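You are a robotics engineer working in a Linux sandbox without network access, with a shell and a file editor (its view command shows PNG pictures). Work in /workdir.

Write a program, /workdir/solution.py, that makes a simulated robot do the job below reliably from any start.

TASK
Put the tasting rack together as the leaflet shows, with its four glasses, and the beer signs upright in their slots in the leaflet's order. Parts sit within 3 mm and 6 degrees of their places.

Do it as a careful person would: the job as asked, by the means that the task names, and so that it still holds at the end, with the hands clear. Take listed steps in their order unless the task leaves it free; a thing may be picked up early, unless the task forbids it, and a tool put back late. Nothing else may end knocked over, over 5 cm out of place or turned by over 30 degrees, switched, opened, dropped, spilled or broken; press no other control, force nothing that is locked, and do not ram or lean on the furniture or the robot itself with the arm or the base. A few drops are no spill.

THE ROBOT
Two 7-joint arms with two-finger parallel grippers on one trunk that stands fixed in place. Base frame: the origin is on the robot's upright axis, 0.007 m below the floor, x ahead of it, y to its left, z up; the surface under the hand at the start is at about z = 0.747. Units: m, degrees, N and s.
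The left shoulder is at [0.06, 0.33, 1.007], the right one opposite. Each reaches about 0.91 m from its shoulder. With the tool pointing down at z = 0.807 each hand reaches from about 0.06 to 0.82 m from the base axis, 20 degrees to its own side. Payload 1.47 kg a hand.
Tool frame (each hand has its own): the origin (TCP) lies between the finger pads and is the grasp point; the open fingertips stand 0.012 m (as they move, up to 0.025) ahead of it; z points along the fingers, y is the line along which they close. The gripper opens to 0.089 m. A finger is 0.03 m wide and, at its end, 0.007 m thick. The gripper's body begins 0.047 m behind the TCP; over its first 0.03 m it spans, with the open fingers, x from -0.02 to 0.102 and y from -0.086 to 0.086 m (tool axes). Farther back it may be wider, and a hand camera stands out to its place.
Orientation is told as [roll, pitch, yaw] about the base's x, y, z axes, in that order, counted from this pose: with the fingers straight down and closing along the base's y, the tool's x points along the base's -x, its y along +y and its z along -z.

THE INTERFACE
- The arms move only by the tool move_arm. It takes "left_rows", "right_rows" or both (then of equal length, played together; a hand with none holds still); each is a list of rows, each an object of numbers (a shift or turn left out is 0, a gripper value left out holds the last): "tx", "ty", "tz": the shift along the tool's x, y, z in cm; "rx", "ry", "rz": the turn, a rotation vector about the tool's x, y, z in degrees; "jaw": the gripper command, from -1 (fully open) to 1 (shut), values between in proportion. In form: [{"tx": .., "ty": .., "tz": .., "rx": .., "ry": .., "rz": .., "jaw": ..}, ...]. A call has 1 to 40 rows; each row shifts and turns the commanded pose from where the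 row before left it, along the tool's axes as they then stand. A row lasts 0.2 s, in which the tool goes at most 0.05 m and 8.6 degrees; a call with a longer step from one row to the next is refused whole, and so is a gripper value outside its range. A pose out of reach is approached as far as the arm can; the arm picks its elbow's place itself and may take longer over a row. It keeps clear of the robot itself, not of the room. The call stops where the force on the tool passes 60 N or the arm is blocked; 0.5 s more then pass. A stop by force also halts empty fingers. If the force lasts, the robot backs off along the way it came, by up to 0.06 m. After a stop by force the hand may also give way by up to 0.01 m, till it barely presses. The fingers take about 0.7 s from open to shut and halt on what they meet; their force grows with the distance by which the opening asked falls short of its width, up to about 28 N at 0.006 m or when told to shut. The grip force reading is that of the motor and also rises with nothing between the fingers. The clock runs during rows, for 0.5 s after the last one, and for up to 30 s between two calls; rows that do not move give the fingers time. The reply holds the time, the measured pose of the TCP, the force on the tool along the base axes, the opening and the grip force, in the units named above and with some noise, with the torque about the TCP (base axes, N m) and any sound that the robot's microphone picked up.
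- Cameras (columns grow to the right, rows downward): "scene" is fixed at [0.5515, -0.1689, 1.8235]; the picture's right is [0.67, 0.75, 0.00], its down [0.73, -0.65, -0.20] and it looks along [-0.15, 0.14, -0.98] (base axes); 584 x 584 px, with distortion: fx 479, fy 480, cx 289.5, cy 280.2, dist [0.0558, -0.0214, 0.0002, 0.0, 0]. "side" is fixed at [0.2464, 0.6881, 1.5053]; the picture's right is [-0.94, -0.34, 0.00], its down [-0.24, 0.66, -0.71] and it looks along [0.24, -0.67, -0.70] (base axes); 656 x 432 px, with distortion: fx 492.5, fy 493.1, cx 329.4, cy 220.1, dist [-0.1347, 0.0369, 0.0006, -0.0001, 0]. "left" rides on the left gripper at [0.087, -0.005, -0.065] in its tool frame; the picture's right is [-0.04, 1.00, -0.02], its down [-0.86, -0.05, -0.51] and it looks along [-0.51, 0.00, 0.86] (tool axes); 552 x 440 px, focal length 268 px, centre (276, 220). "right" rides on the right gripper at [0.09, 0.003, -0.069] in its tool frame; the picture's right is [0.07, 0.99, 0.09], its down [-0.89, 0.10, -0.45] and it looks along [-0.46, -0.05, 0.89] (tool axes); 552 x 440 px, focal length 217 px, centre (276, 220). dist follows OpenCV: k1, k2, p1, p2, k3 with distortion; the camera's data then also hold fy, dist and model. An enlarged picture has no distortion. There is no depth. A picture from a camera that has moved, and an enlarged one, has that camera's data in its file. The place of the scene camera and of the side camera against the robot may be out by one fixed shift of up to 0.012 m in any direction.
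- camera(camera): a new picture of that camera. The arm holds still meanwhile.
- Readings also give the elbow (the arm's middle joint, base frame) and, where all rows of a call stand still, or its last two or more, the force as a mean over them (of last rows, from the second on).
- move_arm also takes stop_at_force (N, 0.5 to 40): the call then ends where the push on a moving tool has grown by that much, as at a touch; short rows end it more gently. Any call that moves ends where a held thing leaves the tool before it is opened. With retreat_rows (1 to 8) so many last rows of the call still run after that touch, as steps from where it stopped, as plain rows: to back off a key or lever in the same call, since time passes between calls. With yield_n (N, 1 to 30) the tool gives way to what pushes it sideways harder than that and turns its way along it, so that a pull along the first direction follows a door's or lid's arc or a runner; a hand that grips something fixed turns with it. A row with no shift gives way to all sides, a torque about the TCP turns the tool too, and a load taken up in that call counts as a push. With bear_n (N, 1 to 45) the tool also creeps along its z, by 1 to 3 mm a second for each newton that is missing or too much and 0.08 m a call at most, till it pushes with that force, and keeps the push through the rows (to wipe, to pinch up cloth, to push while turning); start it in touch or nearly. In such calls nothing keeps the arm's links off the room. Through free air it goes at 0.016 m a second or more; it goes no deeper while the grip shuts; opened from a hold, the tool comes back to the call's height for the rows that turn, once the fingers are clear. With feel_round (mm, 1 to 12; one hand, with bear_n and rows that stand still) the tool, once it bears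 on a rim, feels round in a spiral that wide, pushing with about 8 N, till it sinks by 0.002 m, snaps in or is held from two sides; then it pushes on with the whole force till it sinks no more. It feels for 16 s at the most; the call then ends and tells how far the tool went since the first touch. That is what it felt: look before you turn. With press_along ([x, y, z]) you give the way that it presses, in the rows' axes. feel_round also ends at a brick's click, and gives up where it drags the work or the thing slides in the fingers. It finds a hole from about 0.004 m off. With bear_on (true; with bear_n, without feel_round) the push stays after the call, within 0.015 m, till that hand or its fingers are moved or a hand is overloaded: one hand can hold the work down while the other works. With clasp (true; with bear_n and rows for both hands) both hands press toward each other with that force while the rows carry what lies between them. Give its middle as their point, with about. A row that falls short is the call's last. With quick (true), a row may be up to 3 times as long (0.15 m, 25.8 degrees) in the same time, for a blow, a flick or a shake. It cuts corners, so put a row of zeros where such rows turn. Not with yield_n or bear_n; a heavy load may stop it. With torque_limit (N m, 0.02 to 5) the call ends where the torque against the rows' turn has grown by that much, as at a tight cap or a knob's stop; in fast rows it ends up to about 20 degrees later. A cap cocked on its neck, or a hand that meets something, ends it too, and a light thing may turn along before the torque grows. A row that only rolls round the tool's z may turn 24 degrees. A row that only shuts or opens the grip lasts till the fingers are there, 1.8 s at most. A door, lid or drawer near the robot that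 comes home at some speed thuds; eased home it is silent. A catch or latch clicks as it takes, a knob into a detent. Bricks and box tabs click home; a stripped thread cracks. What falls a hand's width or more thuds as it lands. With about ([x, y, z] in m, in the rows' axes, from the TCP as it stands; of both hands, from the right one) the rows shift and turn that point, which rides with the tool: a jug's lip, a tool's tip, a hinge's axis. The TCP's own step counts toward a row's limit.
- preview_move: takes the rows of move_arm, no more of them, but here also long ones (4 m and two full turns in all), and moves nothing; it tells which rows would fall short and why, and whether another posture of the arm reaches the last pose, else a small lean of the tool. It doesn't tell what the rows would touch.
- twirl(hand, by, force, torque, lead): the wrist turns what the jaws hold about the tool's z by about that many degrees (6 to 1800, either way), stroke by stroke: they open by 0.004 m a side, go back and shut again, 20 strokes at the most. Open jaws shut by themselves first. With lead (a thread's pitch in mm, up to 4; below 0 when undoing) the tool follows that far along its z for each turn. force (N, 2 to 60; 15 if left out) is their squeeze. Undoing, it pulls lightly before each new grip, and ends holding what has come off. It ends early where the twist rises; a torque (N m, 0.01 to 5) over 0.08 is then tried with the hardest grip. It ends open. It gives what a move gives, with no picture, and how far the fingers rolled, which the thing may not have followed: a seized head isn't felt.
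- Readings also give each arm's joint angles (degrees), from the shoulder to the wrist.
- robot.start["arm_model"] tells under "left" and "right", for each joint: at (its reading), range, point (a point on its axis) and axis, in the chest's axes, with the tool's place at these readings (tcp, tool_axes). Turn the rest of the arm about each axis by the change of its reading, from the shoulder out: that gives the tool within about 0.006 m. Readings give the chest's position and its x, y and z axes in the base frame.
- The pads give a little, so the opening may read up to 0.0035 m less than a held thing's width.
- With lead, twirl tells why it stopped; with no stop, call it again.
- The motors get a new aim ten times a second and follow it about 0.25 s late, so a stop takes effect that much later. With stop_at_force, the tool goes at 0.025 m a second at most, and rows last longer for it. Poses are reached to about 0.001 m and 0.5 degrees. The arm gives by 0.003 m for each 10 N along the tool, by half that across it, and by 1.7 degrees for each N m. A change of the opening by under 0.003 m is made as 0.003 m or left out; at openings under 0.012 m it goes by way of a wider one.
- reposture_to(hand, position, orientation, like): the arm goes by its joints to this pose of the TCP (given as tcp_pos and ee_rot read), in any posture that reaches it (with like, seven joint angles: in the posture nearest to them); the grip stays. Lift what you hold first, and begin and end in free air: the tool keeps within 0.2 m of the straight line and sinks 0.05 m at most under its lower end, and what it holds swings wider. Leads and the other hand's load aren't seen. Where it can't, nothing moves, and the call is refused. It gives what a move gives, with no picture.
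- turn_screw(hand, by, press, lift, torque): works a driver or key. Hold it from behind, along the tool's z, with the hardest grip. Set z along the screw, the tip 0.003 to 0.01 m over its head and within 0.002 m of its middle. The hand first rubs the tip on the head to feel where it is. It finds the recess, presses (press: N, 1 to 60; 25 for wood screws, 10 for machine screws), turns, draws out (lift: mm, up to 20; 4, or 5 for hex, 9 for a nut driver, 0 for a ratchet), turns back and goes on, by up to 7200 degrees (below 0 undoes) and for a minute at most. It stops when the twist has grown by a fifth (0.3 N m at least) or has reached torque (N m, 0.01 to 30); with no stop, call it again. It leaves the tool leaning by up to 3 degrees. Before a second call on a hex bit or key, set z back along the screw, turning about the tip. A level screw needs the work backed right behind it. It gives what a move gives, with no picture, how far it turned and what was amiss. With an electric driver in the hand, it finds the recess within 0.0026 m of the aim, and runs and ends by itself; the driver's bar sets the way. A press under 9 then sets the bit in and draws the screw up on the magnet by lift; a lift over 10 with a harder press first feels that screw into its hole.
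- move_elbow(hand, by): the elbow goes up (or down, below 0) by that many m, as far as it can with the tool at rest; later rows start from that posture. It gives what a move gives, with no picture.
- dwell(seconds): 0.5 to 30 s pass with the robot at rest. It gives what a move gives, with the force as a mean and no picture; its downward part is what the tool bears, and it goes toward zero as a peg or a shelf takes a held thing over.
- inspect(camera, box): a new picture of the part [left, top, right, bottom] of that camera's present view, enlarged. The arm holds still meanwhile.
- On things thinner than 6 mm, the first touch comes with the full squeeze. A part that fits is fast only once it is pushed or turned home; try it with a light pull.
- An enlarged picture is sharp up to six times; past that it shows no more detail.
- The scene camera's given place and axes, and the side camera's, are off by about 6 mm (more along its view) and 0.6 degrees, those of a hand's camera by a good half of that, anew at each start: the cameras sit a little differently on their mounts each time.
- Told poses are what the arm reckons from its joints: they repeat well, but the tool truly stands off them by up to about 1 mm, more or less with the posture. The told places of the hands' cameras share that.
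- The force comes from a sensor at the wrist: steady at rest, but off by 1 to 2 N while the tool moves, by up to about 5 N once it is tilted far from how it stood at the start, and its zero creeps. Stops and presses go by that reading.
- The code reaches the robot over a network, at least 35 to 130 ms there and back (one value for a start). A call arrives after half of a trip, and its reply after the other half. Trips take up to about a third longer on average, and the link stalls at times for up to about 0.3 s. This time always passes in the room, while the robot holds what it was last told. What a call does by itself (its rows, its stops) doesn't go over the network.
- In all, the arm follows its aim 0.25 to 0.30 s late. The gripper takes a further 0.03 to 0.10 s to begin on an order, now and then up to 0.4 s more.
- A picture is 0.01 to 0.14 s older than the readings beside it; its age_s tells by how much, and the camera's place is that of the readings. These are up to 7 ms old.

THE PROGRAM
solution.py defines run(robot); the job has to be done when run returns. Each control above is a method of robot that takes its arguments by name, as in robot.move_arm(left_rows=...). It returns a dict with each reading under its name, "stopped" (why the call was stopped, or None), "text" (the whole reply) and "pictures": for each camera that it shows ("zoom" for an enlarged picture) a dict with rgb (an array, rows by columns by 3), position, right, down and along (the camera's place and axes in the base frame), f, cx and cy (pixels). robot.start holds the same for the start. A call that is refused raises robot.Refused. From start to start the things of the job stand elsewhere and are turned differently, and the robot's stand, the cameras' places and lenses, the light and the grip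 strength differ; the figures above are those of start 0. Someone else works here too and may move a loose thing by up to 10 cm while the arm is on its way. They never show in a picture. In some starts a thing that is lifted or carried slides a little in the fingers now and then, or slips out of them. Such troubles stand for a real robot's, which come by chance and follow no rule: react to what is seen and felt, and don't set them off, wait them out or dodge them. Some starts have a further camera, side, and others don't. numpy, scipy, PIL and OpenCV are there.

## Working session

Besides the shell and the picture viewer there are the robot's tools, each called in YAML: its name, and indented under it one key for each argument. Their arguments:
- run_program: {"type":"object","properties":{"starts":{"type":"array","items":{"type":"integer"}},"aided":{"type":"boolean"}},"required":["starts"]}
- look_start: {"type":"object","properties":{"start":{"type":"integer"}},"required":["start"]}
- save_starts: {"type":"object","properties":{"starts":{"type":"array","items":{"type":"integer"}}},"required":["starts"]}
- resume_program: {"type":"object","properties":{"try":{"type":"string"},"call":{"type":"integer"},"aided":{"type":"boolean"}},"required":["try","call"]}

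Start 0 reads:
time: 0.0
left_tcp_pos: [0.381, 0.0903, 1.0799]
left_ee_rot: [0.0, 0.0, 0.1]
left_ft_force: [0.0, 0.0, 0.0]
left_wrist_torque: [0.0, 0.0, 0.0]
left_width: 0.0888
left_grip_force: 0.0
left_joint angles: [47.2, -15.3, -8.9, 114.0, -2.4, 81.1, -141.0]
left_elbow: [0.0469, 0.3561, 1.3029]
right_tcp_pos: [0.403, -0.227, 1.0343]
right_ee_rot: [0.0, 0.0, 0.1]
right_ft_force: [0.0, 0.0, 0.0]
right_wrist_torque: [0.0, 0.0, 0.0]
right_width: 0.0888
right_grip_force: 0.1
right_joint angles: [64.3, -31.3, -37.9, 128.0, -19.0, 78.3, -145.3]
right_elbow: [0.039, -0.4491, 1.2789]
chest position: [0.0002, 0.0, 1.0069]
chest axes: [[1.0, 0.0005, 0.0], [-0.0005, 1.0, 0.0], [0.0, 0.0, 1.0]]
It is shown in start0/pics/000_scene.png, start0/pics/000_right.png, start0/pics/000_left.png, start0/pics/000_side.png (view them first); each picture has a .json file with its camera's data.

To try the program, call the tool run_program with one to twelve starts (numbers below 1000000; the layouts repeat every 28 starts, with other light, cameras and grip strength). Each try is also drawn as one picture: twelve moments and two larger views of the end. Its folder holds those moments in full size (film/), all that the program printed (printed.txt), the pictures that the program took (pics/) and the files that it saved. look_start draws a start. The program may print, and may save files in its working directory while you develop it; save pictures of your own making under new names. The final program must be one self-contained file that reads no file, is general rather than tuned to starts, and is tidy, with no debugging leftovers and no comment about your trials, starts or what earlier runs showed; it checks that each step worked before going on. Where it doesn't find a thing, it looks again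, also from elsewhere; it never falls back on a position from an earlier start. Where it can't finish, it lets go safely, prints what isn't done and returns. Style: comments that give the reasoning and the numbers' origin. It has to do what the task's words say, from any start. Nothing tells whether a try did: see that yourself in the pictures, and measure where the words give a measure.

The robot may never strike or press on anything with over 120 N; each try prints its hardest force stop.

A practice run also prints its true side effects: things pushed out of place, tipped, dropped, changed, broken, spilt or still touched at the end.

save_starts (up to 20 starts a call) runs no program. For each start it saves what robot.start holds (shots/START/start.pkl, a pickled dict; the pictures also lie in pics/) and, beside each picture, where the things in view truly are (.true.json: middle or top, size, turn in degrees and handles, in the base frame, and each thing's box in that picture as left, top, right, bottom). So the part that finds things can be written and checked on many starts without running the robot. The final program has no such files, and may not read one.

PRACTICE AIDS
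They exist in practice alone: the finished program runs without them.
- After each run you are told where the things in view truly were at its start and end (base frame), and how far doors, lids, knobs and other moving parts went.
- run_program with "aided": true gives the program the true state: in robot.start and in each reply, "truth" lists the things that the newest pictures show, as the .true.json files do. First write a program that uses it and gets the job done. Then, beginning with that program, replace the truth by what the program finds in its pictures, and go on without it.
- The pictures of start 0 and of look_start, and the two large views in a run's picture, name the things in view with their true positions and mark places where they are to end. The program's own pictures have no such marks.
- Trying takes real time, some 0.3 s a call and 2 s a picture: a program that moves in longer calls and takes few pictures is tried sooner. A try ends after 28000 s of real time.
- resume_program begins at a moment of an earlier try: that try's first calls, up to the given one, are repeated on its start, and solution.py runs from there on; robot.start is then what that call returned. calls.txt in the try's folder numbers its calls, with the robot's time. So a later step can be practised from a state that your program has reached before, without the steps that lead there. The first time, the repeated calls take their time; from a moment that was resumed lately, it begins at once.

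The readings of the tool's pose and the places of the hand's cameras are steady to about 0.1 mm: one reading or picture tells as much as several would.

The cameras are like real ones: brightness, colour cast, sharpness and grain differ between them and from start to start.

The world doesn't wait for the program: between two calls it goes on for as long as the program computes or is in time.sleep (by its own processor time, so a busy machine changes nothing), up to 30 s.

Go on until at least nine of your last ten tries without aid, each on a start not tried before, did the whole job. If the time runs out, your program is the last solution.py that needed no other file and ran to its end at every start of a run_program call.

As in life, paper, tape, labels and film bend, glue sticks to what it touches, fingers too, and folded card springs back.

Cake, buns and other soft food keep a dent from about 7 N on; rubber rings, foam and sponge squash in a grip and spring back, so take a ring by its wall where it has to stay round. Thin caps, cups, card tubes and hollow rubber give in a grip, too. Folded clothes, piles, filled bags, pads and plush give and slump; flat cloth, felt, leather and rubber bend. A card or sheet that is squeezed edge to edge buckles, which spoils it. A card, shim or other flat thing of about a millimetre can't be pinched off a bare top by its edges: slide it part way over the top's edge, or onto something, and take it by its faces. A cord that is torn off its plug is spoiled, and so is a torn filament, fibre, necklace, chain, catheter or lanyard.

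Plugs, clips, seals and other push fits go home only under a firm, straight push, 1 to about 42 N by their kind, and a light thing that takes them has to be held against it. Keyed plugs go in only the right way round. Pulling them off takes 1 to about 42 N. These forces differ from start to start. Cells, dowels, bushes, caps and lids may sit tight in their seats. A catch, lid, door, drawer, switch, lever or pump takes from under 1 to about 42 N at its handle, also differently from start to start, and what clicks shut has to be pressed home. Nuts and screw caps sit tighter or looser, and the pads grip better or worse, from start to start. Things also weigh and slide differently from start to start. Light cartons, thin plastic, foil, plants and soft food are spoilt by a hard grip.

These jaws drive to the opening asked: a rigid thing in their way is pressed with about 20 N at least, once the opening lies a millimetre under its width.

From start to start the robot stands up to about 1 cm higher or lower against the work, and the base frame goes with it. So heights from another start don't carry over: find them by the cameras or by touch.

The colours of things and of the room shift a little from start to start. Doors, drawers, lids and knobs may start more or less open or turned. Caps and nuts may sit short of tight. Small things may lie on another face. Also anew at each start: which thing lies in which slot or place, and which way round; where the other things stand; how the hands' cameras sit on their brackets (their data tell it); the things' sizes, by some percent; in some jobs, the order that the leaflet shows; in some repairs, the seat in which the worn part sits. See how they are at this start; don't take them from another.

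```bash
cd /workdir && ls -laR . | head -50 && for f in start0/pics/*.json; do echo $f; cat $f; echo; done; nproc; free -g; python3 -c "import cv2, scipy, numpy; print(cv2.__version__, scipy.__version__, numpy.__version__)"
```

```text
.:
total 16
drwxr-xr-x  4 agent agent 4096 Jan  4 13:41 .
drwxr-xr-x 22 root  root  4096 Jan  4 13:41 ..
drwxr-xr-x  2 agent agent 4096 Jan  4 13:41 pics
drwxr-xr-x  3 agent agent 4096 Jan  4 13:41 start0

./pics:
total 8
drwxr-xr-x 2 agent agent 4096 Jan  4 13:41 .
drwxr-xr-x 4 agent agent 4096 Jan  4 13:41 ..

./start0:
total 12
drwxr-xr-x 3 agent agent 4096 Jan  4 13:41 .
drwxr-xr-x 4 agent agent 4096 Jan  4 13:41 ..
drwxr-xr-x 2 agent agent 4096 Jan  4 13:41 pics

./start0/pics:
total 1504
drwxr-xr-x 2 agent agent   4096 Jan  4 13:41 .
drwxr-xr-x 3 agent agent   4096 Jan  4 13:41 ..
-rw-r--r-- 1 agent agent    194 Jan  1  1970 000_left.json
-rw-r--r-- 1 agent agent 343324 Jan  1  1970 000_left.png
-rw-r--r-- 1 agent agent    200 Jan  1  1970 000_right.json
-rw-r--r-- 1 agent agent 352451 Jan  1  1970 000_right.png
-rw-r--r-- 1 agent agent    271 Jan  1  1970 000_scene.json
-rw-r--r-- 1 agent agent 461735 Jan  1  1970 000_scene.png
-rw-r--r-- 1 agent agent    278 Jan  1  1970 000_side.json
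-rw-r--r-- 1 agent agent 348524 Jan  1  1970 000_side.png
start0/pics/000_left.json
{"position": [0.294, 0.0843, 1.1431], "right": [0.0367, 0.999, 0.023], "down": [0.8572, -0.0433, 0.5132], "along": [0.5137, 0.0009, -0.858], "f": 267.6, "cx": 276.0, "cy": 220.0, "age_s": 0.088}
start0/pics/000_right.json
{"position": [0.3127, -0.224, 1.1031], "right": [-0.0693, 0.9932, -0.0926], "down": [0.8878, 0.1038, 0.4482], "along": [0.4549, -0.0512, -0.8891], "f": 217.0, "cx": 276.0, "cy": 220.0, "age_s": 0.106}
start0/pics/000_scene.json
{"position": [0.5515, -0.1689, 1.8235], "right": [0.6662, 0.7458, 0.0], "down": [0.7301, -0.6522, -0.2039], "along": [-0.152, 0.1358, -0.979], "f": 479.0, "cx": 289.5, "cy": 280.2, "fy": 480.0, "dist": [0.0558, -0.0214, 0.0002, 0.0, 0], "model": "radial", "age_s": 0.099}
start0/pics/000_side.json
{"position": [0.2464, 0.6881, 1.5053], "right": [-0.9408, -0.3389, 0.0], "down": [-0.2382, 0.6611, -0.7115], "along": [0.2411, -0.6694, -0.7027], "f": 492.5, "cx": 329.4, "cy": 220.1, "fy": 493.1, "dist": [-0.1347, 0.0369, 0.0006, -0.0001, 0], "model": "radial", "age_s": 0.089}
2
               total        used        free      shared  buff/cache   available
Mem:               3           0           3           0           0           3
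Swap:              0           0           0
4.12.0 1.16.1 2.3.5
```

View /workdir/start0/pics/000_scene.png

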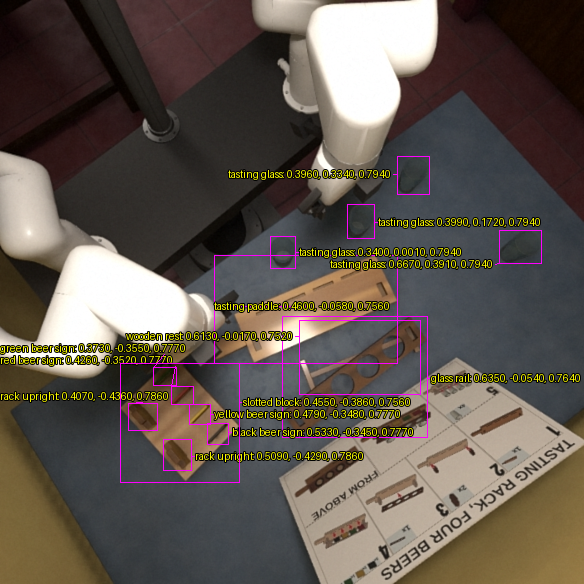

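View /workdir/start0/pics/000_right.png

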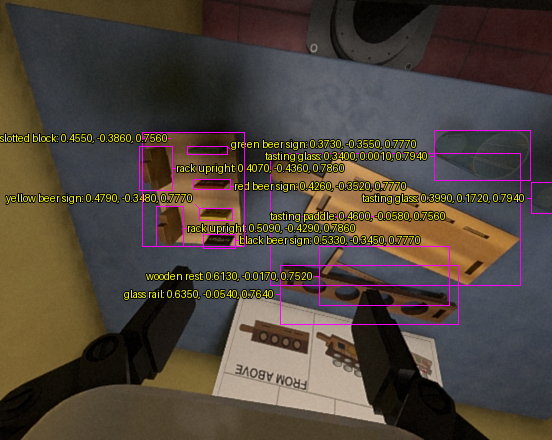

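View /workdir/start0/pics/000_left.png

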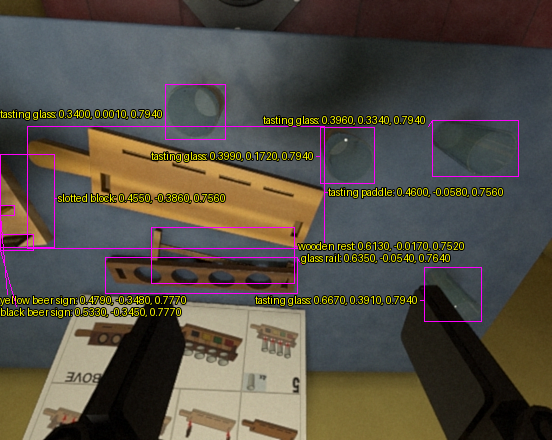

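View /workdir/start0/pics/000_side.png

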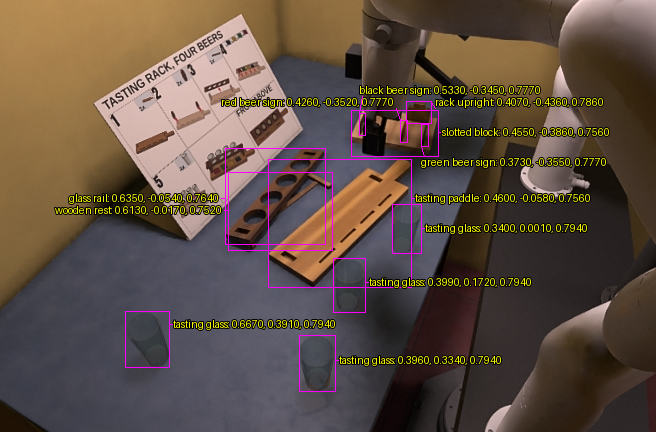

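save_starts:
  starts: [0,1,2,3,4,5,6,7,8,9,10,11,12,13,14,15,16,17,18,19]

```text
shots/0: start.pkl, pics/000_scene.true.json, pics/000_right.true.json, pics/000_left.true.json, pics/000_side.true.json
shots/1: start.pkl, pics/000_scene.true.json, pics/000_right.true.json, pics/000_left.true.json, pics/000_side.true.json
shots/2: start.pkl, pics/000_scene.true.json, pics/000_right.true.json, pics/000_left.true.json, pics/000_side.true.json
shots/3: start.pkl, pics/000_scene.true.json, pics/000_right.true.json, pics/000_left.true.json, pics/000_side.true.json
shots/4: start.pkl, pics/000_scene.true.json, pics/000_right.true.json, pics/000_left.true.json, pics/000_side.true.json
shots/5: start.pkl, pics/000_scene.true.json, pics/000_right.true.json, pics/000_left.true.json, pics/000_side.true.json
shots/6: start.pkl, pics/000_scene.true.json, pics/000_right.true.json, pics/000_left.true.json, pics/000_side.true.json
shots/7: start.pkl, pics/000_scene.true.json, pics/000_right.true.json, pics/000_left.true.json, pics/000_side.true.json
shots/8: start.pkl, pics/000_scene.true.json, pics/000_right.true.json, pics/000_left.true.json, pics/000_side.true.json
shots/9: start.pkl, pics/000_scene.true.json, pics/000_right.true.json, pics/000_left.true.json, pics/000_side.true.json
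shots/10: start.pkl, pics/000_scene.true.json, pics/000_right.true.json, pics/000_left.true.json, pics/000_side.true.json
shots/11: start.pkl, pics/000_scene.true.json, pics/000_right.true.json, pics/000_left.true.json, pics/000_side.true.json
shots/12: start.pkl, pics/000_scene.true.json, pics/000_right.true.json, pics/000_left.true.json, pics/000_side.true.json
shots/13: start.pkl, pics/000_scene.true.json, pics/000_right.true.json, pics/000_left.true.json, pics/000_side.true.json
shots/14: start.pkl, pics/000_scene.true.json, pics/000_right.true.json, pics/000_left.true.json, pics/000_side.true.json
shots/15: start.pkl, pics/000_scene.true.json, pics/000_right.true.json, pics/000_left.true.json, pics/000_side.true.json
shots/16: start.pkl, pics/000_scene.true.json, pics/000_right.true.json, pics/000_left.true.json, pics/000_side.true.json
shots/17: start.pkl, pics/000_scene.true.json, pics/000_right.true.json, pics/000_left.true.json, pics/000_side.true.json
shots/18: start.pkl, pics/000_scene.true.json, pics/000_right.true.json, pics/000_left.true.json, pics/000_side.true.json
shots/19: start.pkl, pics/000_scene.true.json, pics/000_right.true.json, pics/000_left.true.json, pics/000_side.true.json
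```

```bash
cd /workdir && ls -R shots/0 shots/1; cat shots/0/pics/000_scene.true.json; echo; python3 -c "
import pickle
d=pickle.load(open('shots/0/start.pkl','rb'))
for k,v in d.items():
    if k=='pictures':
        for c,p in v.items(): print(c,{a:(b.shape if hasattr(b,'shape') and b.ndim==3 else b) for a,b in p.items()})
    else: print(k,repr(v))
"
```

```text
shots/0:
pics
start.pkl

shots/0/pics:
000_left.json
000_left.png
000_left.true.json
000_right.json
000_right.png
000_right.true.json
000_scene.json
000_scene.png
000_scene.true.json
000_side.json
000_side.png
000_side.true.json

shots/1:
pics
start.pkl

shots/1/pics:
000_left.json
000_left.png
000_left.true.json
000_right.json
000_right.png
000_right.true.json
000_scene.json
000_scene.png
000_scene.true.json
000_side.json
000_side.png
000_side.true.json
{"time_s": 0.0, "things": [{"name": "tasting paddle", "centre": [0.46, -0.058, 0.756], "size": [0.422, 0.113, 0.019], "yaw": -108.0, "tilt": 0, "foot_top_z": [0.747, 0.765], "box": [214, 255, 397, 363]}, {"name": "rack upright", "centre": [0.407, -0.436, 0.786], "size": [0.012, 0.06, 0.068], "yaw": 94.0, "tilt": 0, "foot_top_z": [0.752, 0.82], "box": [128, 403, 157, 430]}, {"name": "rack upright", "centre": [0.509, -0.429, 0.786], "size": [0.012, 0.06, 0.068], "yaw": 92.0, "tilt": 0, "foot_top_z": [0.752, 0.82], "box": [163, 439, 191, 470]}, {"name": "glass rail", "centre": [0.635, -0.054, 0.764], "size": [0.34, 0.06, 0.012], "yaw": -95.0, "tilt": 10, "foot_top_z": [0.747, 0.781], "box": [282, 316, 427, 437]}, {"name": "tasting glass", "centre": [0.34, 0.001, 0.794], "size": [0.054, 0.053, 0.095], "yaw": 124.0, "tilt": 0, "foot_top_z": [0.747, 0.842], "box": [270, 236, 295, 268]}, {"name": "tasting glass", "centre": [0.396, 0.334, 0.794], "size": [0.054, 0.053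, 0.095], "yaw": 171.0, "tilt": 0, "foot_top_z": [0.747, 0.842], "box": [397, 156, 429, 194]}, {"name": "tasting glass", "centre": [0.399, 0.172, 0.794], "size": [0.054, 0.053, 0.095], "yaw": -103.0, "tilt": 0, "foot_top_z": [0.747, 0.842], "box": [347, 204, 374, 238]}, {"name": "tasting glass", "centre": [0.667, 0.391, 0.794], "size": [0.054, 0.053, 0.095], "yaw": 123.0, "tilt": 0, "foot_top_z": [0.747, 0.842], "box": [499, 230, 541, 263]}, {"name": "red beer sign", "centre": [0.426, -0.352, 0.777], "size": [0.047, 0.005, 0.043], "yaw": 94.0, "tilt": 0, "foot_top_z": [0.756, 0.799], "box": [171, 386, 193, 404]}, {"name": "green beer sign", "centre": [0.373, -0.355, 0.777], "size": [0.047, 0.005, 0.043], "yaw": 94.0, "tilt": 0, "foot_top_z": [0.756, 0.799], "box": [153, 367, 176, 385]}, {"name": "yellow beer sign", "centre": [0.479, -0.348, 0.777], "size": [0.047, 0.005, 0.043], "yaw": 94.0, "tilt": 0, "foot_top_z": [0.756, 0.799], "box": [189, 404, 210, 424]}, {"name": "black beer sign", "centre": [0.533, -0.345, 0.777], "size": [0.047, 0.005, 0.043], "yaw": 94.0, "tilt": 0, "foot_top_z": [0.756, 0.799], "box": [207, 423, 228, 444]}, {"name": "slotted block", "centre": [0.455, -0.386, 0.756], "size": [0.148, 0.202, 0.019], "yaw": -86.0, "tilt": 0, "foot_top_z": [0.747, 0.765], "box": [120, 363, 239, 482]}, {"name": "wooden rest", "centre": [0.613, -0.017, 0.752], "size": [0.251, 0.074, 0.011], "yaw": -110.0, "tilt": 0, "foot_top_z": [0.747, 0.758], "box": [299, 320, 420, 394]}]}
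stopped None
text 'time: 0.0\nleft_tcp_pos: [0.381, 0.0903, 1.0799]\nleft_ee_rot: [0.0, 0.0, 0.1]\nleft_ft_force: [0.0, 0.0, 0.0]\nleft_wrist_torque: [0.0, 0.0, 0.0]\nleft_width: 0.0888\nleft_grip_force: 0.0\nleft_joint angles: [47.2, -15.3, -8.9, 114.0, -2.4, 81.1, -141.0]\nleft_elbow: [0.0469, 0.3561, 1.3029]\nright_tcp_pos: [0.403, -0.227, 1.0343]\nright_ee_rot: [0.0, 0.0, 0.1]\nright_ft_force: [0.0, 0.0, 0.0]\nright_wrist_torque: [0.0, 0.0, 0.0]\nright_width: 0.0888\nright_grip_force: 0.1\nright_joint angles: [64.3, -31.3, -37.9, 128.0, -19.0, 78.3, -145.3]\nright_elbow: [0.039, -0.4491, 1.2789]\nchest position: [0.0002, 0.0, 1.0069]\nchest axes: [[1.0, 0.0005, 0.0], [-0.0005, 1.0, 0.0], [0.0, 0.0, 1.0]]'
time 0.0
left_tcp_pos [0.381, 0.0903, 1.0799]
left_ee_rot [0.0, 0.0, 0.1]
left_ft_force [0.0, 0.0, 0.0]
left_wrist_torque [0.0, 0.0, 0.0]
left_width 0.0888
left_grip_force 0.0
left_joint angles [47.2, -15.3, -8.9, 114.0, -2.4, 81.1, -141.0]
left_elbow [0.0469, 0.3561, 1.3029]
right_tcp_pos [0.403, -0.227, 1.0343]
right_ee_rot [0.0, 0.0, 0.1]
right_ft_force [0.0, 0.0, 0.0]
right_wrist_torque [0.0, 0.0, 0.0]
right_width 0.0888
right_grip_force 0.1
right_joint angles [64.3, -31.3, -37.9, 128.0, -19.0, 78.3, -145.3]
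right_elbow [0.039, -0.4491, 1.2789]
chest position [0.0002, 0.0, 1.0069]
chest axes [[1.0, 0.0005, 0.0], [-0.0005, 1.0, 0.0], [0.0, 0.0, 1.0]]
scene {'position': array([ 0.5515, -0.1689,  1.8235]), 'right': array([0.6662, 0.7458, 0.    ]), 'down': array([ 0.7301, -0.6522, -0.2039]), 'along': array([-0.152 ,  0.1358, -0.979 ]), 'f': 479.0, 'cx': 289.5, 'cy': 280.2, 'fy': 480.0, 'dist': array([ 0.0558, -0.0214,  0.0002,  0.    ,  0.    ]), 'model': 'radial', 'age_s': 0.099, 'rgb': (584, 584, 3)}
right {'position': array([ 0.3127, -0.224 ,  1.1031]), 'right': array([-0.0693,  0.9932, -0.0926]), 'down': array([0.8878, 0.1038, 0.4482]), 'along': array([ 0.4549, -0.0512, -0.8891]), 'f': 217.0, 'cx': 276.0, 'cy': 220.0, 'age_s': 0.106, 'rgb': (440, 552, 3)}
left {'position': array([0.294 , 0.0843, 1.1431]), 'right': array([0.0367, 0.999 , 0.023 ]), 'down': array([ 0.8572, -0.0433,  0.5132]), 'along': array([ 0.5137,  0.0009, -0.858 ]), 'f': 267.6, 'cx': 276.0, 'cy': 220.0, 'age_s': 0.088, 'rgb': (440, 552, 3)}
side {'position': array([0.2464, 0.6881, 1.5053]), 'right': array([-0.9408, -0.3389,  0.    ]), 'down': array([-0.2382,  0.6611, -0.7115]), 'along': array([ 0.2411, -0.6694, -0.7027]), 'f': 492.5, 'cx': 329.4, 'cy': 220.1, 'fy': 493.1, 'dist': array([-1.347e-01,  3.690e-02,  6.000e-04, -1.000e-04,  0.000e+00]), 'model': 'radial', 'age_s': 0.089, 'rgb': (432, 656, 3)}
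arm_model {'left': {'at': [47.16, -15.29, -8.91, 114.05, -2.38, 81.09, -141.04], 'range': [[-175.0, 175.0], [-116.0, 118.0], [-175.0, 175.0], [-3.0, 181.0], [-175.0, 175.0], [-95.0, 178.0], [-175.0, 175.0]], 'point': [[0.06, 0.33, 0.0], [0.06, 0.33, 0.0], [0.0075, 0.3866, 0.2826], [0.0474, 0.3555, 0.2963], [0.322, 0.1378, 0.3197], [0.322, 0.1378, 0.3197], [0.3811, 0.0901, 0.2226]], 'axis': [[0.0, 0.0, -1.0], [0.7333, 0.68, 0.0], [0.1793, -0.1933, -0.9646], [0.6228, 0.7813, -0.0408], [-0.7685, 0.6207, 0.1552], [0.6284, 0.7779, 0.0001], [0.0001, -0.0002, 1.0]], 'slides': [False, False, False, False, False, False, False], 'tcp': [0.3811, 0.0901, 0.0728], 'tool_axes': [[-1.0, -0.0006, 0.0001], [-0.0006, 1.0, 0.0002], [-0.0001, 0.0002, -1.0]]}, 'right': {'at': [64.33, -31.31, -37.87, 128.02, -19.0, 78.28, -145.29], 'range': [[-175.0, 175.0], [-116.0, 118.0], [-175.0, 175.0], [-3.0, 181.0], [-175.0, 175.0], [-95.0, 178.0], [-175.0, 175.0]], 'point': [[0.06, -0.33, 0.0], [0.06, -0.33, 0.0], [-0.006, -0.4672, 0.2503], [0.0384, -0.4493, 0.2719], [0.3406, -0.2705, 0.2741], [0.3406, -0.2705, 0.2741], [0.4031, -0.2272, 0.1771]], 'axis': [[0.0, 0.0, 1.0], [-0.9013, 0.4332, 0.0], [-0.2251, -0.4684, 0.8544], [-0.4843, 0.8147, 0.319], [0.8047, 0.5579, -0.203], [-0.5697, 0.8218, 0.0002], [0.0, 0.0002, -1.0]], 'slides': [False, False, False, False, False, False, False], 'tcp': [0.4031, -0.2271, 0.0273], 'tool_axes': [[-1.0, -0.0004, 0.0], [-0.0004, 1.0, 0.0002], [0.0, 0.0002, -1.0]]}}
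```

save_starts:
  starts: [20,21,22,23,24,25,26,27,28,29,30,31,32,33,34,35,36,37,38,39]

```text
shots/20: start.pkl, pics/000_scene.true.json, pics/000_right.true.json, pics/000_left.true.json, pics/000_side.true.json
shots/21: start.pkl, pics/000_scene.true.json, pics/000_right.true.json, pics/000_left.true.json, pics/000_side.true.json
shots/22: start.pkl, pics/000_scene.true.json, pics/000_right.true.json, pics/000_left.true.json, pics/000_side.true.json
shots/23: start.pkl, pics/000_scene.true.json, pics/000_right.true.json, pics/000_left.true.json, pics/000_side.true.json
shots/24: start.pkl, pics/000_scene.true.json, pics/000_right.true.json, pics/000_left.true.json, pics/000_side.true.json
shots/25: start.pkl, pics/000_scene.true.json, pics/000_right.true.json, pics/000_left.true.json, pics/000_side.true.json
shots/26: start.pkl, pics/000_scene.true.json, pics/000_right.true.json, pics/000_left.true.json, pics/000_side.true.json
shots/27: start.pkl, pics/000_scene.true.json, pics/000_right.true.json, pics/000_left.true.json, pics/000_side.true.json
shots/28: start.pkl, pics/000_scene.true.json, pics/000_right.true.json, pics/000_left.true.json, pics/000_side.true.json
shots/29: start.pkl, pics/000_scene.true.json, pics/000_right.true.json, pics/000_left.true.json, pics/000_side.true.json
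shots/30: start.pkl, pics/000_scene.true.json, pics/000_right.true.json, pics/000_left.true.json, pics/000_side.true.json
shots/31: start.pkl, pics/000_scene.true.json, pics/000_right.true.json, pics/000_left.true.json, pics/000_side.true.json
shots/32: start.pkl, pics/000_scene.true.json, pics/000_right.true.json, pics/000_left.true.json, pics/000_side.true.json
shots/33: start.pkl, pics/000_scene.true.json, pics/000_right.true.json, pics/000_left.true.json, pics/000_side.true.json
shots/34: start.pkl, pics/000_scene.true.json, pics/000_right.true.json, pics/000_left.true.json, pics/000_side.true.json
shots/35: start.pkl, pics/000_scene.true.json, pics/000_right.true.json, pics/000_left.true.json, pics/000_side.true.json
shots/36: start.pkl, pics/000_scene.true.json, pics/000_right.true.json, pics/000_left.true.json, pics/000_side.true.json
shots/37: start.pkl, pics/000_scene.true.json, pics/000_right.true.json, pics/000_left.true.json, pics/000_side.true.json
shots/38: start.pkl, pics/000_scene.true.json, pics/000_right.true.json, pics/000_left.true.json, pics/000_side.true.json
shots/39: start.pkl, pics/000_scene.true.json, pics/000_right.true.json, pics/000_left.true.json, pics/000_side.true.json
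```

```bash
cd /workdir && mkdir -p dev && cat > dev/summ.py <<'E'
import json,glob,pickle,sys,numpy as np
def truth(s):
    T={}
    for f in glob.glob(f'/workdir/shots/{s}/pics/*.true.json'):
        for t in json.load(open(f))['things']:
            T[(t['name'],tuple(t.get('centre',t.get('top'))))]=t
    return sorted(T.values(),key=lambda t:t['name'])
if __name__=='__main__':
  for s in range(40):
    d=pickle.load(open(f'/workdir/shots/{s}/start.pkl','rb'))
    print('==',s,list(d['pictures']),d['left_tcp_pos'],d['right_tcp_pos'],[d['pictures'][c]['f'] for c in ('left','right')],d['pictures']['scene']['position'])
    o=''
    for t in truth(s):
        o+=f" {t['name'].split()[-1] if 'sign' not in t['name'] else t['name'][0]}({t['centre'][0]:.2f},{t['centre'][1]:.2f},{t['yaw']:.0f})"
    print(o)
E
python3 dev/summ.py | head -58
```

```text
== 0 ['scene', 'right', 'left', 'side'] [0.381, 0.0903, 1.0799] [0.403, -0.227, 1.0343] [267.6, 217.0] [ 0.5515 -0.1689  1.8235]
 b(0.53,-0.34,94) rail(0.64,-0.05,-95) g(0.37,-0.35,94) upright(0.41,-0.44,94) upright(0.51,-0.43,92) r(0.43,-0.35,94) block(0.46,-0.39,-86) glass(0.34,0.00,124) glass(0.40,0.33,171) glass(0.40,0.17,-103) glass(0.67,0.39,123) paddle(0.46,-0.06,-108) rest(0.61,-0.02,-110) y(0.48,-0.35,94)
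== 1 ['scene', 'right', 'left', 'side'] [0.3781, 0.2668, 1.0839] [0.3859, -0.0676, 1.0626] [267.4, 234.5] [0.6604 0.1645 1.7889]
 b(0.47,-0.27,-94) rail(0.58,0.12,107) g(0.36,-0.26,86) upright(0.39,-0.35,86) upright(0.49,-0.35,86) r(0.42,-0.27,86) block(0.44,-0.31,-94) glass(0.29,0.12,-171) glass(0.49,0.47,28) glass(0.39,0.39,105) glass(0.63,0.34,-2) paddle(0.45,0.06,81) rest(0.58,0.10,-99) y(0.52,-0.28,-94)
== 2 ['scene', 'right', 'left', 'side'] [0.4113, 0.2117, 1.091] [0.4346, -0.1584, 1.0066] [227.8, 216.5] [ 0.1374 -0.2979  2.0839]
 b(0.55,-0.33,53) rail(0.69,-0.04,-80) g(0.50,-0.30,53) upright(0.48,-0.38,53) upright(0.56,-0.44,53) r(0.63,-0.39,53) block(0.55,-0.38,-127) glass(0.48,0.26,-97) glass(0.37,0.33,50) glass(0.68,0.31,-39) glass(0.76,0.21,-140) paddle(0.47,0.02,91) rest(0.68,-0.05,-83) y(0.59,-0.36,53)
== 3 ['scene', 'right', 'left', 'side'] [0.4132, 0.2085, 1.0407] [0.4257, -0.1823, 1.0657] [238.5, 245.1] [0.8477 0.0428 1.793 ]
 b(0.57,-0.28,-80) rail(0.64,0.06,82) g(0.47,-0.30,100) upright(0.51,-0.38,100) upright(0.61,-0.36,100) r(0.52,-0.29,-80) block(0.55,-0.32,-80) glass(0.47,0.43,-142) glass(0.67,0.39,-121) glass(0.80,0.21,56) glass(0.87,0.37,-154) paddle(0.51,0.09,-100) rest(0.65,0.04,-87) y(0.63,-0.27,100)
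== 4 ['scene', 'right', 'left', 'side'] [0.3997, 0.2342, 1.0953] [0.3816, -0.0865, 1.0897] [221.4, 265.3] [0.7005 0.338  1.722 ]
 b(0.39,-0.17,97) rail(0.67,-0.03,80) g(0.54,-0.15,-83) upright(0.43,-0.24,97) upright(0.52,-0.23,97) r(0.49,-0.15,-83) block(0.47,-0.19,-83) glass(0.78,0.40,33) glass(0.42,0.30,148) glass(0.63,0.24,103) glass(0.65,0.43,104) paddle(0.50,0.12,-97) rest(0.67,-0.03,-100) y(0.44,-0.16,97)
== 5 ['scene', 'right', 'left', 'side'] [0.4154, 0.2037, 1.083] [0.2725, -0.5326, 1.0067] [227.9, 263.9] [ 0.1729 -0.2413  1.8188]
 b(0.65,-0.27,94) rail(0.65,-0.01,90) g(0.60,-0.27,-86) upright(0.58,-0.35,94) upright(0.68,-0.34,94) r(0.70,-0.27,94) glass(0.61,0.29,-39) glass(0.29,0.41,-24) glass(0.32,0.23,78) glass(0.47,0.39,-146) paddle(0.46,-0.01,-75) rest(0.62,0.02,-87) y(0.55,-0.28,-86)
== 6 ['scene', 'right', 'left', 'side'] [0.4604, 0.3728, 1.0241] [0.5132, -0.0946, 1.0064] [220.8, 255.8] [0.8097 0.1935 2.1419]
 b(0.61,-0.20,-114) rail(0.59,0.15,106) g(0.66,-0.22,66) leaflet(0.81,0.16,-94) upright(0.50,-0.25,64) upright(0.60,-0.29,66) r(0.51,-0.16,66) block(0.57,-0.22,-114) glass(0.39,0.54,3) glass(0.60,0.39,-52) glass(0.50,0.42,-95) glass(0.32,0.34,-77) paddle(0.45,0.12,-89) rest(0.60,0.13,-91) y(0.56,-0.18,-114)
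== 7 ['scene', 'right', 'left', 'side'] [0.4597, 0.2714, 1.0034] [0.4935, -0.1187, 0.9864] [238.7, 223.3] [ 0.3526 -0.1257  1.7959]
 b(0.69,-0.16,-57) rail(0.67,0.08,81) g(0.61,-0.22,123) leaflet(0.84,0.25,-76) upright(0.67,-0.27,123) upright(0.75,-0.22,123) r(0.65,-0.19,123) block(0.69,-0.21,-57) glass(0.45,0.54,-91) glass(0.57,0.48,-173) glass(0.42,0.17,168) glass(0.50,0.37,23) paddle(0.54,0.13,-80) rest(0.68,0.08,-80) y(0.73,-0.14,-57)
== 8 ['scene', 'right', 'left', 'side'] [0.4265, 0.1809, 1.0079] [0.5035, -0.2596, 0.9746] [238.7, 225.5] [0.16   0.1996 2.1028]
 b(0.44,-0.35,110) rail(0.66,-0.20,-79) g(0.39,-0.36,-70) leaflet(0.85,-0.12,-95) upright(0.35,-0.47,110) upright(0.44,-0.43,110) r(0.34,-0.38,110) block(0.38,-0.41,-70) glass(0.43,0.32,89) glass(0.56,0.24,21) glass(0.61,0.35,21) glass(0.71,0.17,-105) paddle(0.41,-0.03,-84) rest(0.62,-0.14,-100) y(0.29,-0.40,-70)
== 9 ['scene', 'right', 'left', 'side'] [0.4217, 0.1906, 1.0214] [0.528, -0.2116, 0.99] [215.8, 247.0] [0.7996 0.0243 1.7546]
 b(0.58,-0.25,99) rail(0.67,0.07,93) g(0.69,-0.23,99) upright(0.62,-0.33,99) upright(0.73,-0.31,99) r(0.63,-0.24,99) block(0.67,-0.27,-81) glass(0.54,0.32,138) glass(0.61,0.37,-149) glass(0.41,0.20,89) glass(0.42,0.34,126) paddle(0.55,0.05,-83) rest(0.69,0.08,-77) y(0.74,-0.22,99)
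== 10 ['scene', 'right', 'left', 'side'] [0.4904, 0.2374, 0.9821] [0.4536, -0.0925, 0.9874] [216.0, 217.2] [0.5611 0.0186 1.7879]
 b(0.40,-0.28,103) rail(0.65,0.08,73) g(0.35,-0.29,103) leaflet(0.82,-0.02,-100) upright(0.40,-0.37,103) upright(0.50,-0.34,103) r(0.51,-0.26,103) block(0.44,-0.31,-77) glass(0.37,0.17,-114) glass(0.47,0.43,102) glass(0.56,0.35,66) glass(0.67,0.38,-180) paddle(0.51,0.05,-97) rest(0.66,0.06,-94) y(0.46,-0.27,103)
== 11 ['scene', 'right', 'left', 'side'] [0.4218, 0.1906, 1.0715] [0.4449, -0.1278, 1.0384] [236.6, 224.5] [ 0.202  -0.2856  2.0659]
 b(0.67,-0.26,-98) rail(0.71,0.04,61) g(0.52,-0.24,82) upright(0.54,-0.32,-96) upright(0.63,-0.33,82) r(0.62,-0.26,-98) block(0.59,-0.28,-98) glass(0.75,0.26,130) glass(0.55,0.35,-112) glass(0.46,0.23,25) glass(0.65,0.39,5) paddle(0.54,0.02,-103) rest(0.69,0.04,-104) y(0.57,-0.25,82)
== 12 ['scene', 'right', 'left', 'side'] [0.4575, 0.183, 0.993] [0.4199, -0.1954, 1.0616] [226.5, 268.5] [-0.0426  0.101   2.1351]
 b(0.41,-0.30,64) rail(0.54,-0.02,70) g(0.47,-0.32,-116) leaflet(0.73,-0.08,-95) upright(0.35,-0.36,64) upright(0.45,-0.41,-117) r(0.36,-0.27,64) block(0.42,-0.34,-116) glass(0.46,0.22,26) glass(0.66,0.40,-105) glass(0.55,0.28,10) glass(0.47,0.35,-100) paddle(0.31,0.12,84) rest(0.56,0.04,-91) y(0.52,-0.35,-116)
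== 13 ['scene', 'right', 'left', 'side'] [0.4641, 0.4418, 1.0292] [0.5009, -0.0197, 0.9871] [230.9, 260.1] [0.2019 0.0341 1.7139]
 b(0.55,-0.14,-87) rail(0.72,0.10,-86) g(0.45,-0.14,93) upright(0.43,-0.22,93) upright(0.53,-0.22,93) r(0.40,-0.14,-87) block(0.47,-0.17,-87) glass(0.39,0.34,59) glass(0.36,0.48,118) glass(0.57,0.53,-94) glass(0.58,0.46,147) paddle(0.50,0.17,-91) rest(0.64,0.19,94) y(0.50,-0.14,93)
== 14 ['scene', 'right', 'left', 'side'] [0.3604, 0.2896, 1.091] [0.4598, -0.0515, 1.0342] [263.5, 220.4] [ 0.6363 -0.0287  1.7842]
 b(0.56,-0.14,92) rail(0.68,0.19,103) g(0.66,-0.13,92) upright(0.59,-0.21,-87) upright(0.68,-0.21,92) r(0.61,-0.13,-88) block(0.63,-0.17,-88) glass(0.59,0.48,29) glass(0.41,0.48,7) glass(0.46,0.38,143) glass(0.60,0.59,131) paddle(0.51,0.12,-79) rest(0.63,0.23,-82) y(0.71,-0.13,-88)
== 15 ['scene', 'right', 'left', 'side'] [0.4206, 0.194, 1.0574] [0.4492, -0.1116, 1.0197] [249.0, 245.4] [0.7596 0.1855 1.7919]
 b(0.64,-0.23,-55) rail(0.61,0.16,-66) g(0.68,-0.20,-55) leaflet(0.79,0.28,-90) upright(0.62,-0.34,125) upright(0.70,-0.28,123) r(0.59,-0.26,-55) block(0.63,-0.27,-55) glass(0.47,0.46,164) glass(0.36,0.51,-172) glass(0.34,0.23,98) glass(0.55,0.51,-25) paddle(0.51,0.05,-73) rest(0.62,0.15,-82) y(0.55,-0.29,-55)
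== 16 ['scene', 'right', 'left', 'side'] [0.4327, 0.1648, 1.0757] [0.4609, -0.2164, 1.0542] [242.3, 242.9] [ 0.7066 -0.2058  1.8245]
 b(0.54,-0.33,79) rail(0.63,0.08,79) g(0.70,-0.35,-101) leaflet(0.79,-0.01,-89) upright(0.56,-0.41,79) upright(0.66,-0.43,79) r(0.59,-0.34,-101) block(0.61,-0.38,-101) glass(0.70,0.31,61) glass(0.33,0.19,-19) glass(0.47,0.44,-2) glass(0.40,0.28,-59) paddle(0.49,-0.04,-92) rest(0.62,0.07,-86) y(0.65,-0.34,79)
== 17 ['scene', 'right', 'left', 'side'] [0.4358, 0.1557, 1.0161] [0.42, -0.1941, 1.0384] [233.9, 253.8] [0.6357 0.0451 1.8403]
 b(0.49,-0.25,92) rail(0.67,0.10,99) g(0.44,-0.25,-87) upright(0.47,-0.33,92) upright(0.56,-0.32,92) r(0.54,-0.25,92) block(0.51,-0.28,-88) glass(0.42,0.33,-20) glass(0.61,0.57,-17) glass(0.35,0.06,-15) glass(0.52,0.39,-119) paddle(0.48,0.04,-102) rest(0.64,0.12,77) y(0.58,-0.24,92)
== 18 ['scene', 'right', 'left', 'side'] [0.4411, 0.1398, 1.0204] [0.4322, -0.1662, 1.0635] [220.6, 263.0] [ 0.3702 -0.1861  1.8082]
 b(0.66,-0.39,-86) rail(0.71,-0.02,-67) g(0.71,-0.39,-86) upright(0.69,-0.47,94) upright(0.80,-0.46,94) r(0.77,-0.38,94) glass(0.71,0.25,-32) glass(0.42,0.27,-12) glass(0.60,0.36,-128) glass(0.54,0.19,-47) paddle(0.58,-0.07,-76) rest(0.73,-0.02,-83) y(0.82,-0.38,94)
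== 19 ['scene', 'right', 'left', 'side'] [0.4361, 0.155, 1.0455] [0.4963, -0.2826, 1.0173] [230.4, 230.9] [ 0.7824 -0.1818  1.8134]
 b(0.66,-0.33,92) rail(0.77,-0.03,84) g(0.60,-0.33,-88) upright(0.53,-0.42,94) upright(0.63,-0.41,92) r(0.50,-0.34,-87) block(0.58,-0.37,-88) glass(0.56,0.27,133) glass(0.37,0.24,55) glass(0.43,0.34,-91) glass(0.70,0.21,115) paddle(0.59,-0.06,-70) y(0.55,-0.34,92)
== 20 ['scene', 'right', 'left', 'side'] [0.4467, 0.1209, 1.0091] [0.4171, -0.2003, 1.0725] [255.6, 236.8] [ 0.7567 -0.3017  2.1768]
 b(0.53,-0.39,93) rail(0.71,-0.13,-107) g(0.58,-0.39,93) upright(0.50,-0.48,93) upright(0.61,-0.47,93) r(0.47,-0.39,-87) block(0.55,-0.43,-87) glass(0.77,0.29,-114) glass(0.46,0.23,-29) glass(0.57,0.35,-97) glass(0.68,0.13,162) paddle(0.53,-0.04,-105) rest(0.71,-0.13,-107) y(0.63,-0.39,-87)
== 21 ['scene', 'right', 'left', 'side'] [0.3815, 0.2621, 1.0659] [0.5807, -0.1963, 0.9832] [236.1, 266.7] [ 0.1173 -0.0486  1.8782]
 b(0.65,-0.40,-137) rail(0.66,0.08,82) g(0.61,-0.35,43) leaflet(0.85,-0.03,-93) upright(0.50,-0.35,43) upright(0.57,-0.43,43) r(0.54,-0.28,-137) block(0.57,-0.36,-137) glass(0.39,0.19,-20) glass(0.62,0.30,-134) glass(0.34,0.51,-155) glass(0.37,0.33,148) paddle(0.51,-0.00,-88) rest(0.64,0.07,-93) y(0.57,-0.32,43)
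== 22 ['scene', 'right', 'left', 'side'] [0.3919, 0.2468, 1.0845] [0.3856, -0.0706, 1.0629] [253.3, 212.3] [0.5744 0.1362 1.8432]
 b(0.49,-0.21,-81) rail(0.54,0.17,106) g(0.60,-0.20,99) upright(0.53,-0.29,99) upright(0.63,-0.28,99) r(0.65,-0.19,99) block(0.57,-0.24,-81) glass(0.39,0.56,147) glass(0.47,0.44,-72) glass(0.33,0.41,-44) glass(0.63,0.43,170) paddle(0.40,0.12,110) rest(0.56,0.17,-66) y(0.54,-0.20,-82)
== 23 ['scene', 'right', 'left', 'side'] [0.4681, 0.4756, 1.0294] [0.4624, 0.0119, 1.0555] [232.8, 244.9] [-0.0832  0.4144  2.1006]
 b(0.43,-0.17,85) rail(0.59,0.17,95) g(0.34,-0.16,85) leaflet(0.81,0.10,-91) upright(0.31,-0.23,85) upright(0.40,-0.24,87) r(0.39,-0.16,85) block(0.36,-0.19,-95) glass(0.60,0.64,151) glass(0.42,0.46,54) glass(0.33,0.52,134) glass(0.57,0.45,136) paddle(0.42,0.17,90) rest(0.59,0.19,-96) y(0.29,-0.15,85)
== 24 ['scene', 'right', 'left', 'side'] [0.4202, 0.1946, 1.05] [0.3657, -0.5885, 1.0617] [225.5, 248.9] [ 0.3843 -0.3011  1.8888]
 b(0.77,-0.25,-83) rail(0.70,-0.01,-81) g(0.67,-0.27,97) upright(0.70,-0.34,97) upright(0.80,-0.33,97) r(0.82,-0.24,97) glass(0.56,0.27,14) glass(0.74,0.30,111) glass(0.36,0.32,135) glass(0.48,0.41,-149) paddle(0.49,0.07,108) rest(0.69,0.05,-81) y(0.72,-0.26,-83)
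== 25 ['scene', 'right', 'left', 'side'] [0.4804, 0.3127, 1.0434] [0.3855, -0.0687, 1.0571] [223.6, 215.1] [0.4286 0.4606 1.7872]
 b(0.47,-0.23,-95) rail(0.47,0.01,-87) g(0.64,-0.25,-95) upright(0.50,-0.32,85) upright(0.60,-0.33,85) r(0.58,-0.24,-95) block(0.55,-0.28,-95) glass(0.88,0.38,164) glass(0.53,0.58,-149) glass(0.57,0.36,-88) glass(0.79,0.29,32) paddle(0.61,0.09,-96) y(0.53,-0.24,-95)
== 26 ['scene', 'right', 'left', 'side'] [0.3849, 0.2572, 1.0735] [0.4818, -0.1, 1.0569] [219.9, 258.7] [0.7234 0.079  1.8193]
 b(0.69,-0.22,93) rail(0.63,0.10,93) g(0.58,-0.23,93) upright(0.56,-0.31,93) upright(0.66,-0.30,93) r(0.52,-0.23,93) block(0.61,-0.26,-87) glass(0.39,0.39,76) glass(0.32,0.51,-7) glass(0.52,0.40,28) glass(0.46,0.48,-156) paddle(0.42,0.08,-72) rest(0.60,0.07,-80) y(0.63,-0.22,93)
== 27 ['scene', 'right', 'left', 'side'] [0.4349, 0.1588, 1.0307] [0.4269, -0.1776, 1.068] [240.8, 238.3] [ 0.4412 -0.3179  1.7319]
 b(0.60,-0.32,132) rail(0.72,-0.03,86) g(0.64,-0.29,132) upright(0.60,-0.42,132) upright(0.67,-0.36,132) r(0.53,-0.38,132) block(0.61,-0.36,-48) glass(0.39,0.28,65) glass(0.48,0.35,23) glass(0.59,0.29,-4) glass(0.48,-0.00,25) paddle(0.60,-0.02,-90) y(0.57,-0.35,132)
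== 28 ['scene', 'right', 'left', 'side'] [0.4392, 0.1456, 1.0624] [0.408, -0.2826, 1.0327] [234.1, 214.1] [0.1652 0.3086 2.1287]
 b(0.53,-0.34,94) rail(0.64,-0.05,-95) g(0.37,-0.35,94) upright(0.41,-0.44,94) upright(0.51,-0.43,92) r(0.43,-0.35,94) block(0.46,-0.39,-86) glass(0.34,0.00,124) glass(0.40,0.33,171) glass(0.40,0.17,-103) glass(0.67,0.39,123) paddle(0.46,-0.06,-108) rest(0.61,-0.02,-110) y(0.48,-0.35,94)
```

```bash
cd /workdir && python3 - <<'E'
import sys; sys.path.insert(0,'dev')
from summ import truth
for s in list(range(14))+[28,29,30]:
    seen={}
    for t in truth(s):
        n=t['name'].split()[-1]
        if n not in seen: seen[n]=(t['size'],t['foot_top_z'],t['tilt'])
    print(s,' '.join(f"{k}{[int(round(1000*x)) for x in v[0]]}z{[int(round(1000*x)) for x in v[1]]}" .replace(' ','')+(f't{v[2]}' if v[2] else '') for k,v in seen.items()))
E
python3 - <<'E'
from PIL import Image
W=Image.new('RGB',(584*3,584*2))
for i in range(6):
    W.paste(Image.open(f'/workdir/shots/{i+1}/pics/000_scene.png'),(584*(i%3),584*(i//3)))
W.save('/workdir/dev/m.png')
E
```

```text
0 sign[47,5,43]z[756,799] rail[340,60,12]z[747,781]t10 upright[12,60,68]z[752,820] block[148,202,19]z[747,765] glass[54,53,95]z[747,842] paddle[422,113,19]z[747,765] rest[251,74,11]z[747,758]
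1 sign[47,5,43]z[749,792] rail[336,59,12]z[752,764] upright[12,59,67]z[745,812] block[147,200,18]z[740,758] glass[53,52,94]z[740,834] paddle[418,112,18]z[740,758] rest[283,83,12]z[740,752]
2 sign[45,5,41]z[750,792] rail[326,57,12]z[753,765] upright[12,57,65]z[746,811] block[142,194,18]z[741,759] glass[52,50,91]z[741,832] paddle[405,109,18]z[741,759] rest[274,81,12]z[741,753]
3 sign[49,5,45]z[751,796] rail[354,62,13]z[753,766] upright[13,62,71]z[746,817] block[154,210,19]z[741,760] glass[56,55,99]z[741,840] paddle[440,118,19]z[741,760] rest[283,83,12]z[741,753]
4 sign[45,5,41]z[755,796] rail[322,57,12]z[759,771] upright[12,57,64]z[751,816] block[140,191,18]z[747,764] glass[51,50,90]z[746,836] paddle[400,107,18]z[747,764] rest[286,84,13]z[746,759]
5 sign[45,5,41]z[743,784] rail[324,57,12]z[734,764]t11 upright[12,57,65]z[739,804] glass[51,50,90]z[734,825] paddle[402,108,18]z[734,752] rest[261,77,11]z[734,746]
6 sign[48,5,44]z[759,804] rail[348,61,13]z[762,775] leaflet[446,205,282]z[750,1032] upright[13,61,70]z[755,825] block[152,207,19]z[750,769] glass[55,54,97]z[750,847] paddle[432,116,19]z[750,769] rest[289,85,12]z[750,762]
7 sign[44,5,40]z[744,784] rail[317,56,12]z[748,760] leaflet[425,195,269]z[735,1004] upright[12,56,63]z[740,804] block[138,188,17]z[735,753] glass[50,49,88]z[735,824] paddle[393,106,17]z[735,753] rest[276,81,13]z[735,748]
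8 sign[46,5,42]z[743,785] rail[330,58,12]z[734,764]t6 leaflet[432,198,273]z[734,1007] upright[12,58,66]z[739,805] block[144,196,18]z[734,752] glass[52,51,92]z[734,827] paddle[411,110,18]z[734,752] rest[287,84,13]z[734,747]t180
9 sign[49,5,45]z[743,788] rail[355,62,13]z[746,759] upright[13,62,71]z[739,810] block[155,211,19]z[733,753] glass[56,55,99]z[733,833] paddle[441,118,19]z[733,753] rest[256,75,13]z[733,746]
10 sign[48,5,44]z[743,787] rail[346,61,13]z[747,759] leaflet[434,199,274]z[734,1008] upright[13,61,69]z[739,808] block[151,206,19]z[734,753] glass[55,54,97]z[734,831] paddle[430,115,19]z[734,753] rest[292,86,13]z[734,747]
11 sign[43,5,39]z[753,793] rail[308,54,11]z[757,768] upright[11,54,62]z[750,811] block[135,183,17]z[745,762] glass[49,48,86]z[745,831] paddle[383,103,17]z[745,762] rest[276,81,12]z[745,757]
12 sign[50,5,45]z[740,786] rail[357,63,13]z[735,759]t2 leaflet[400,184,253]z[731,983] upright[13,63,71]z[736,807] block[156,212,19]z[731,750] glass[57,55,100]z[731,830] paddle[443,119,19]z[731,750] rest[272,80,12]z[731,742]
13 sign[46,5,42]z[739,781] rail[331,58,12]z[730,742] upright[12,58,66]z[735,801] block[144,197,18]z[730,748] glass[53,51,93]z[730,823] paddle[411,110,18]z[730,748] rest[257,76,13]z[730,743]t180
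28 sign[47,5,43]z[756,799] rail[340,60,12]z[747,781]t10 upright[12,60,68]z[752,820] block[148,202,19]z[747,765] glass[54,53,95]z[747,842] paddle[422,113,19]z[747,765] rest[251,74,11]z[747,758]
29 sign[47,5,43]z[749,792] rail[336,59,12]z[752,764] upright[12,59,67]z[745,812] block[147,200,18]z[740,758] glass[53,52,94]z[740,834] paddle[418,112,18]z[740,758] rest[283,83,12]z[740,752]
30 sign[45,5,41]z[750,792] rail[326,57,12]z[753,765] upright[12,57,65]z[746,811] block[142,194,18]z[741,759] glass[52,50,91]z[741,832] paddle[405,109,18]z[741,759] rest[274,81,12]z[741,753]
```

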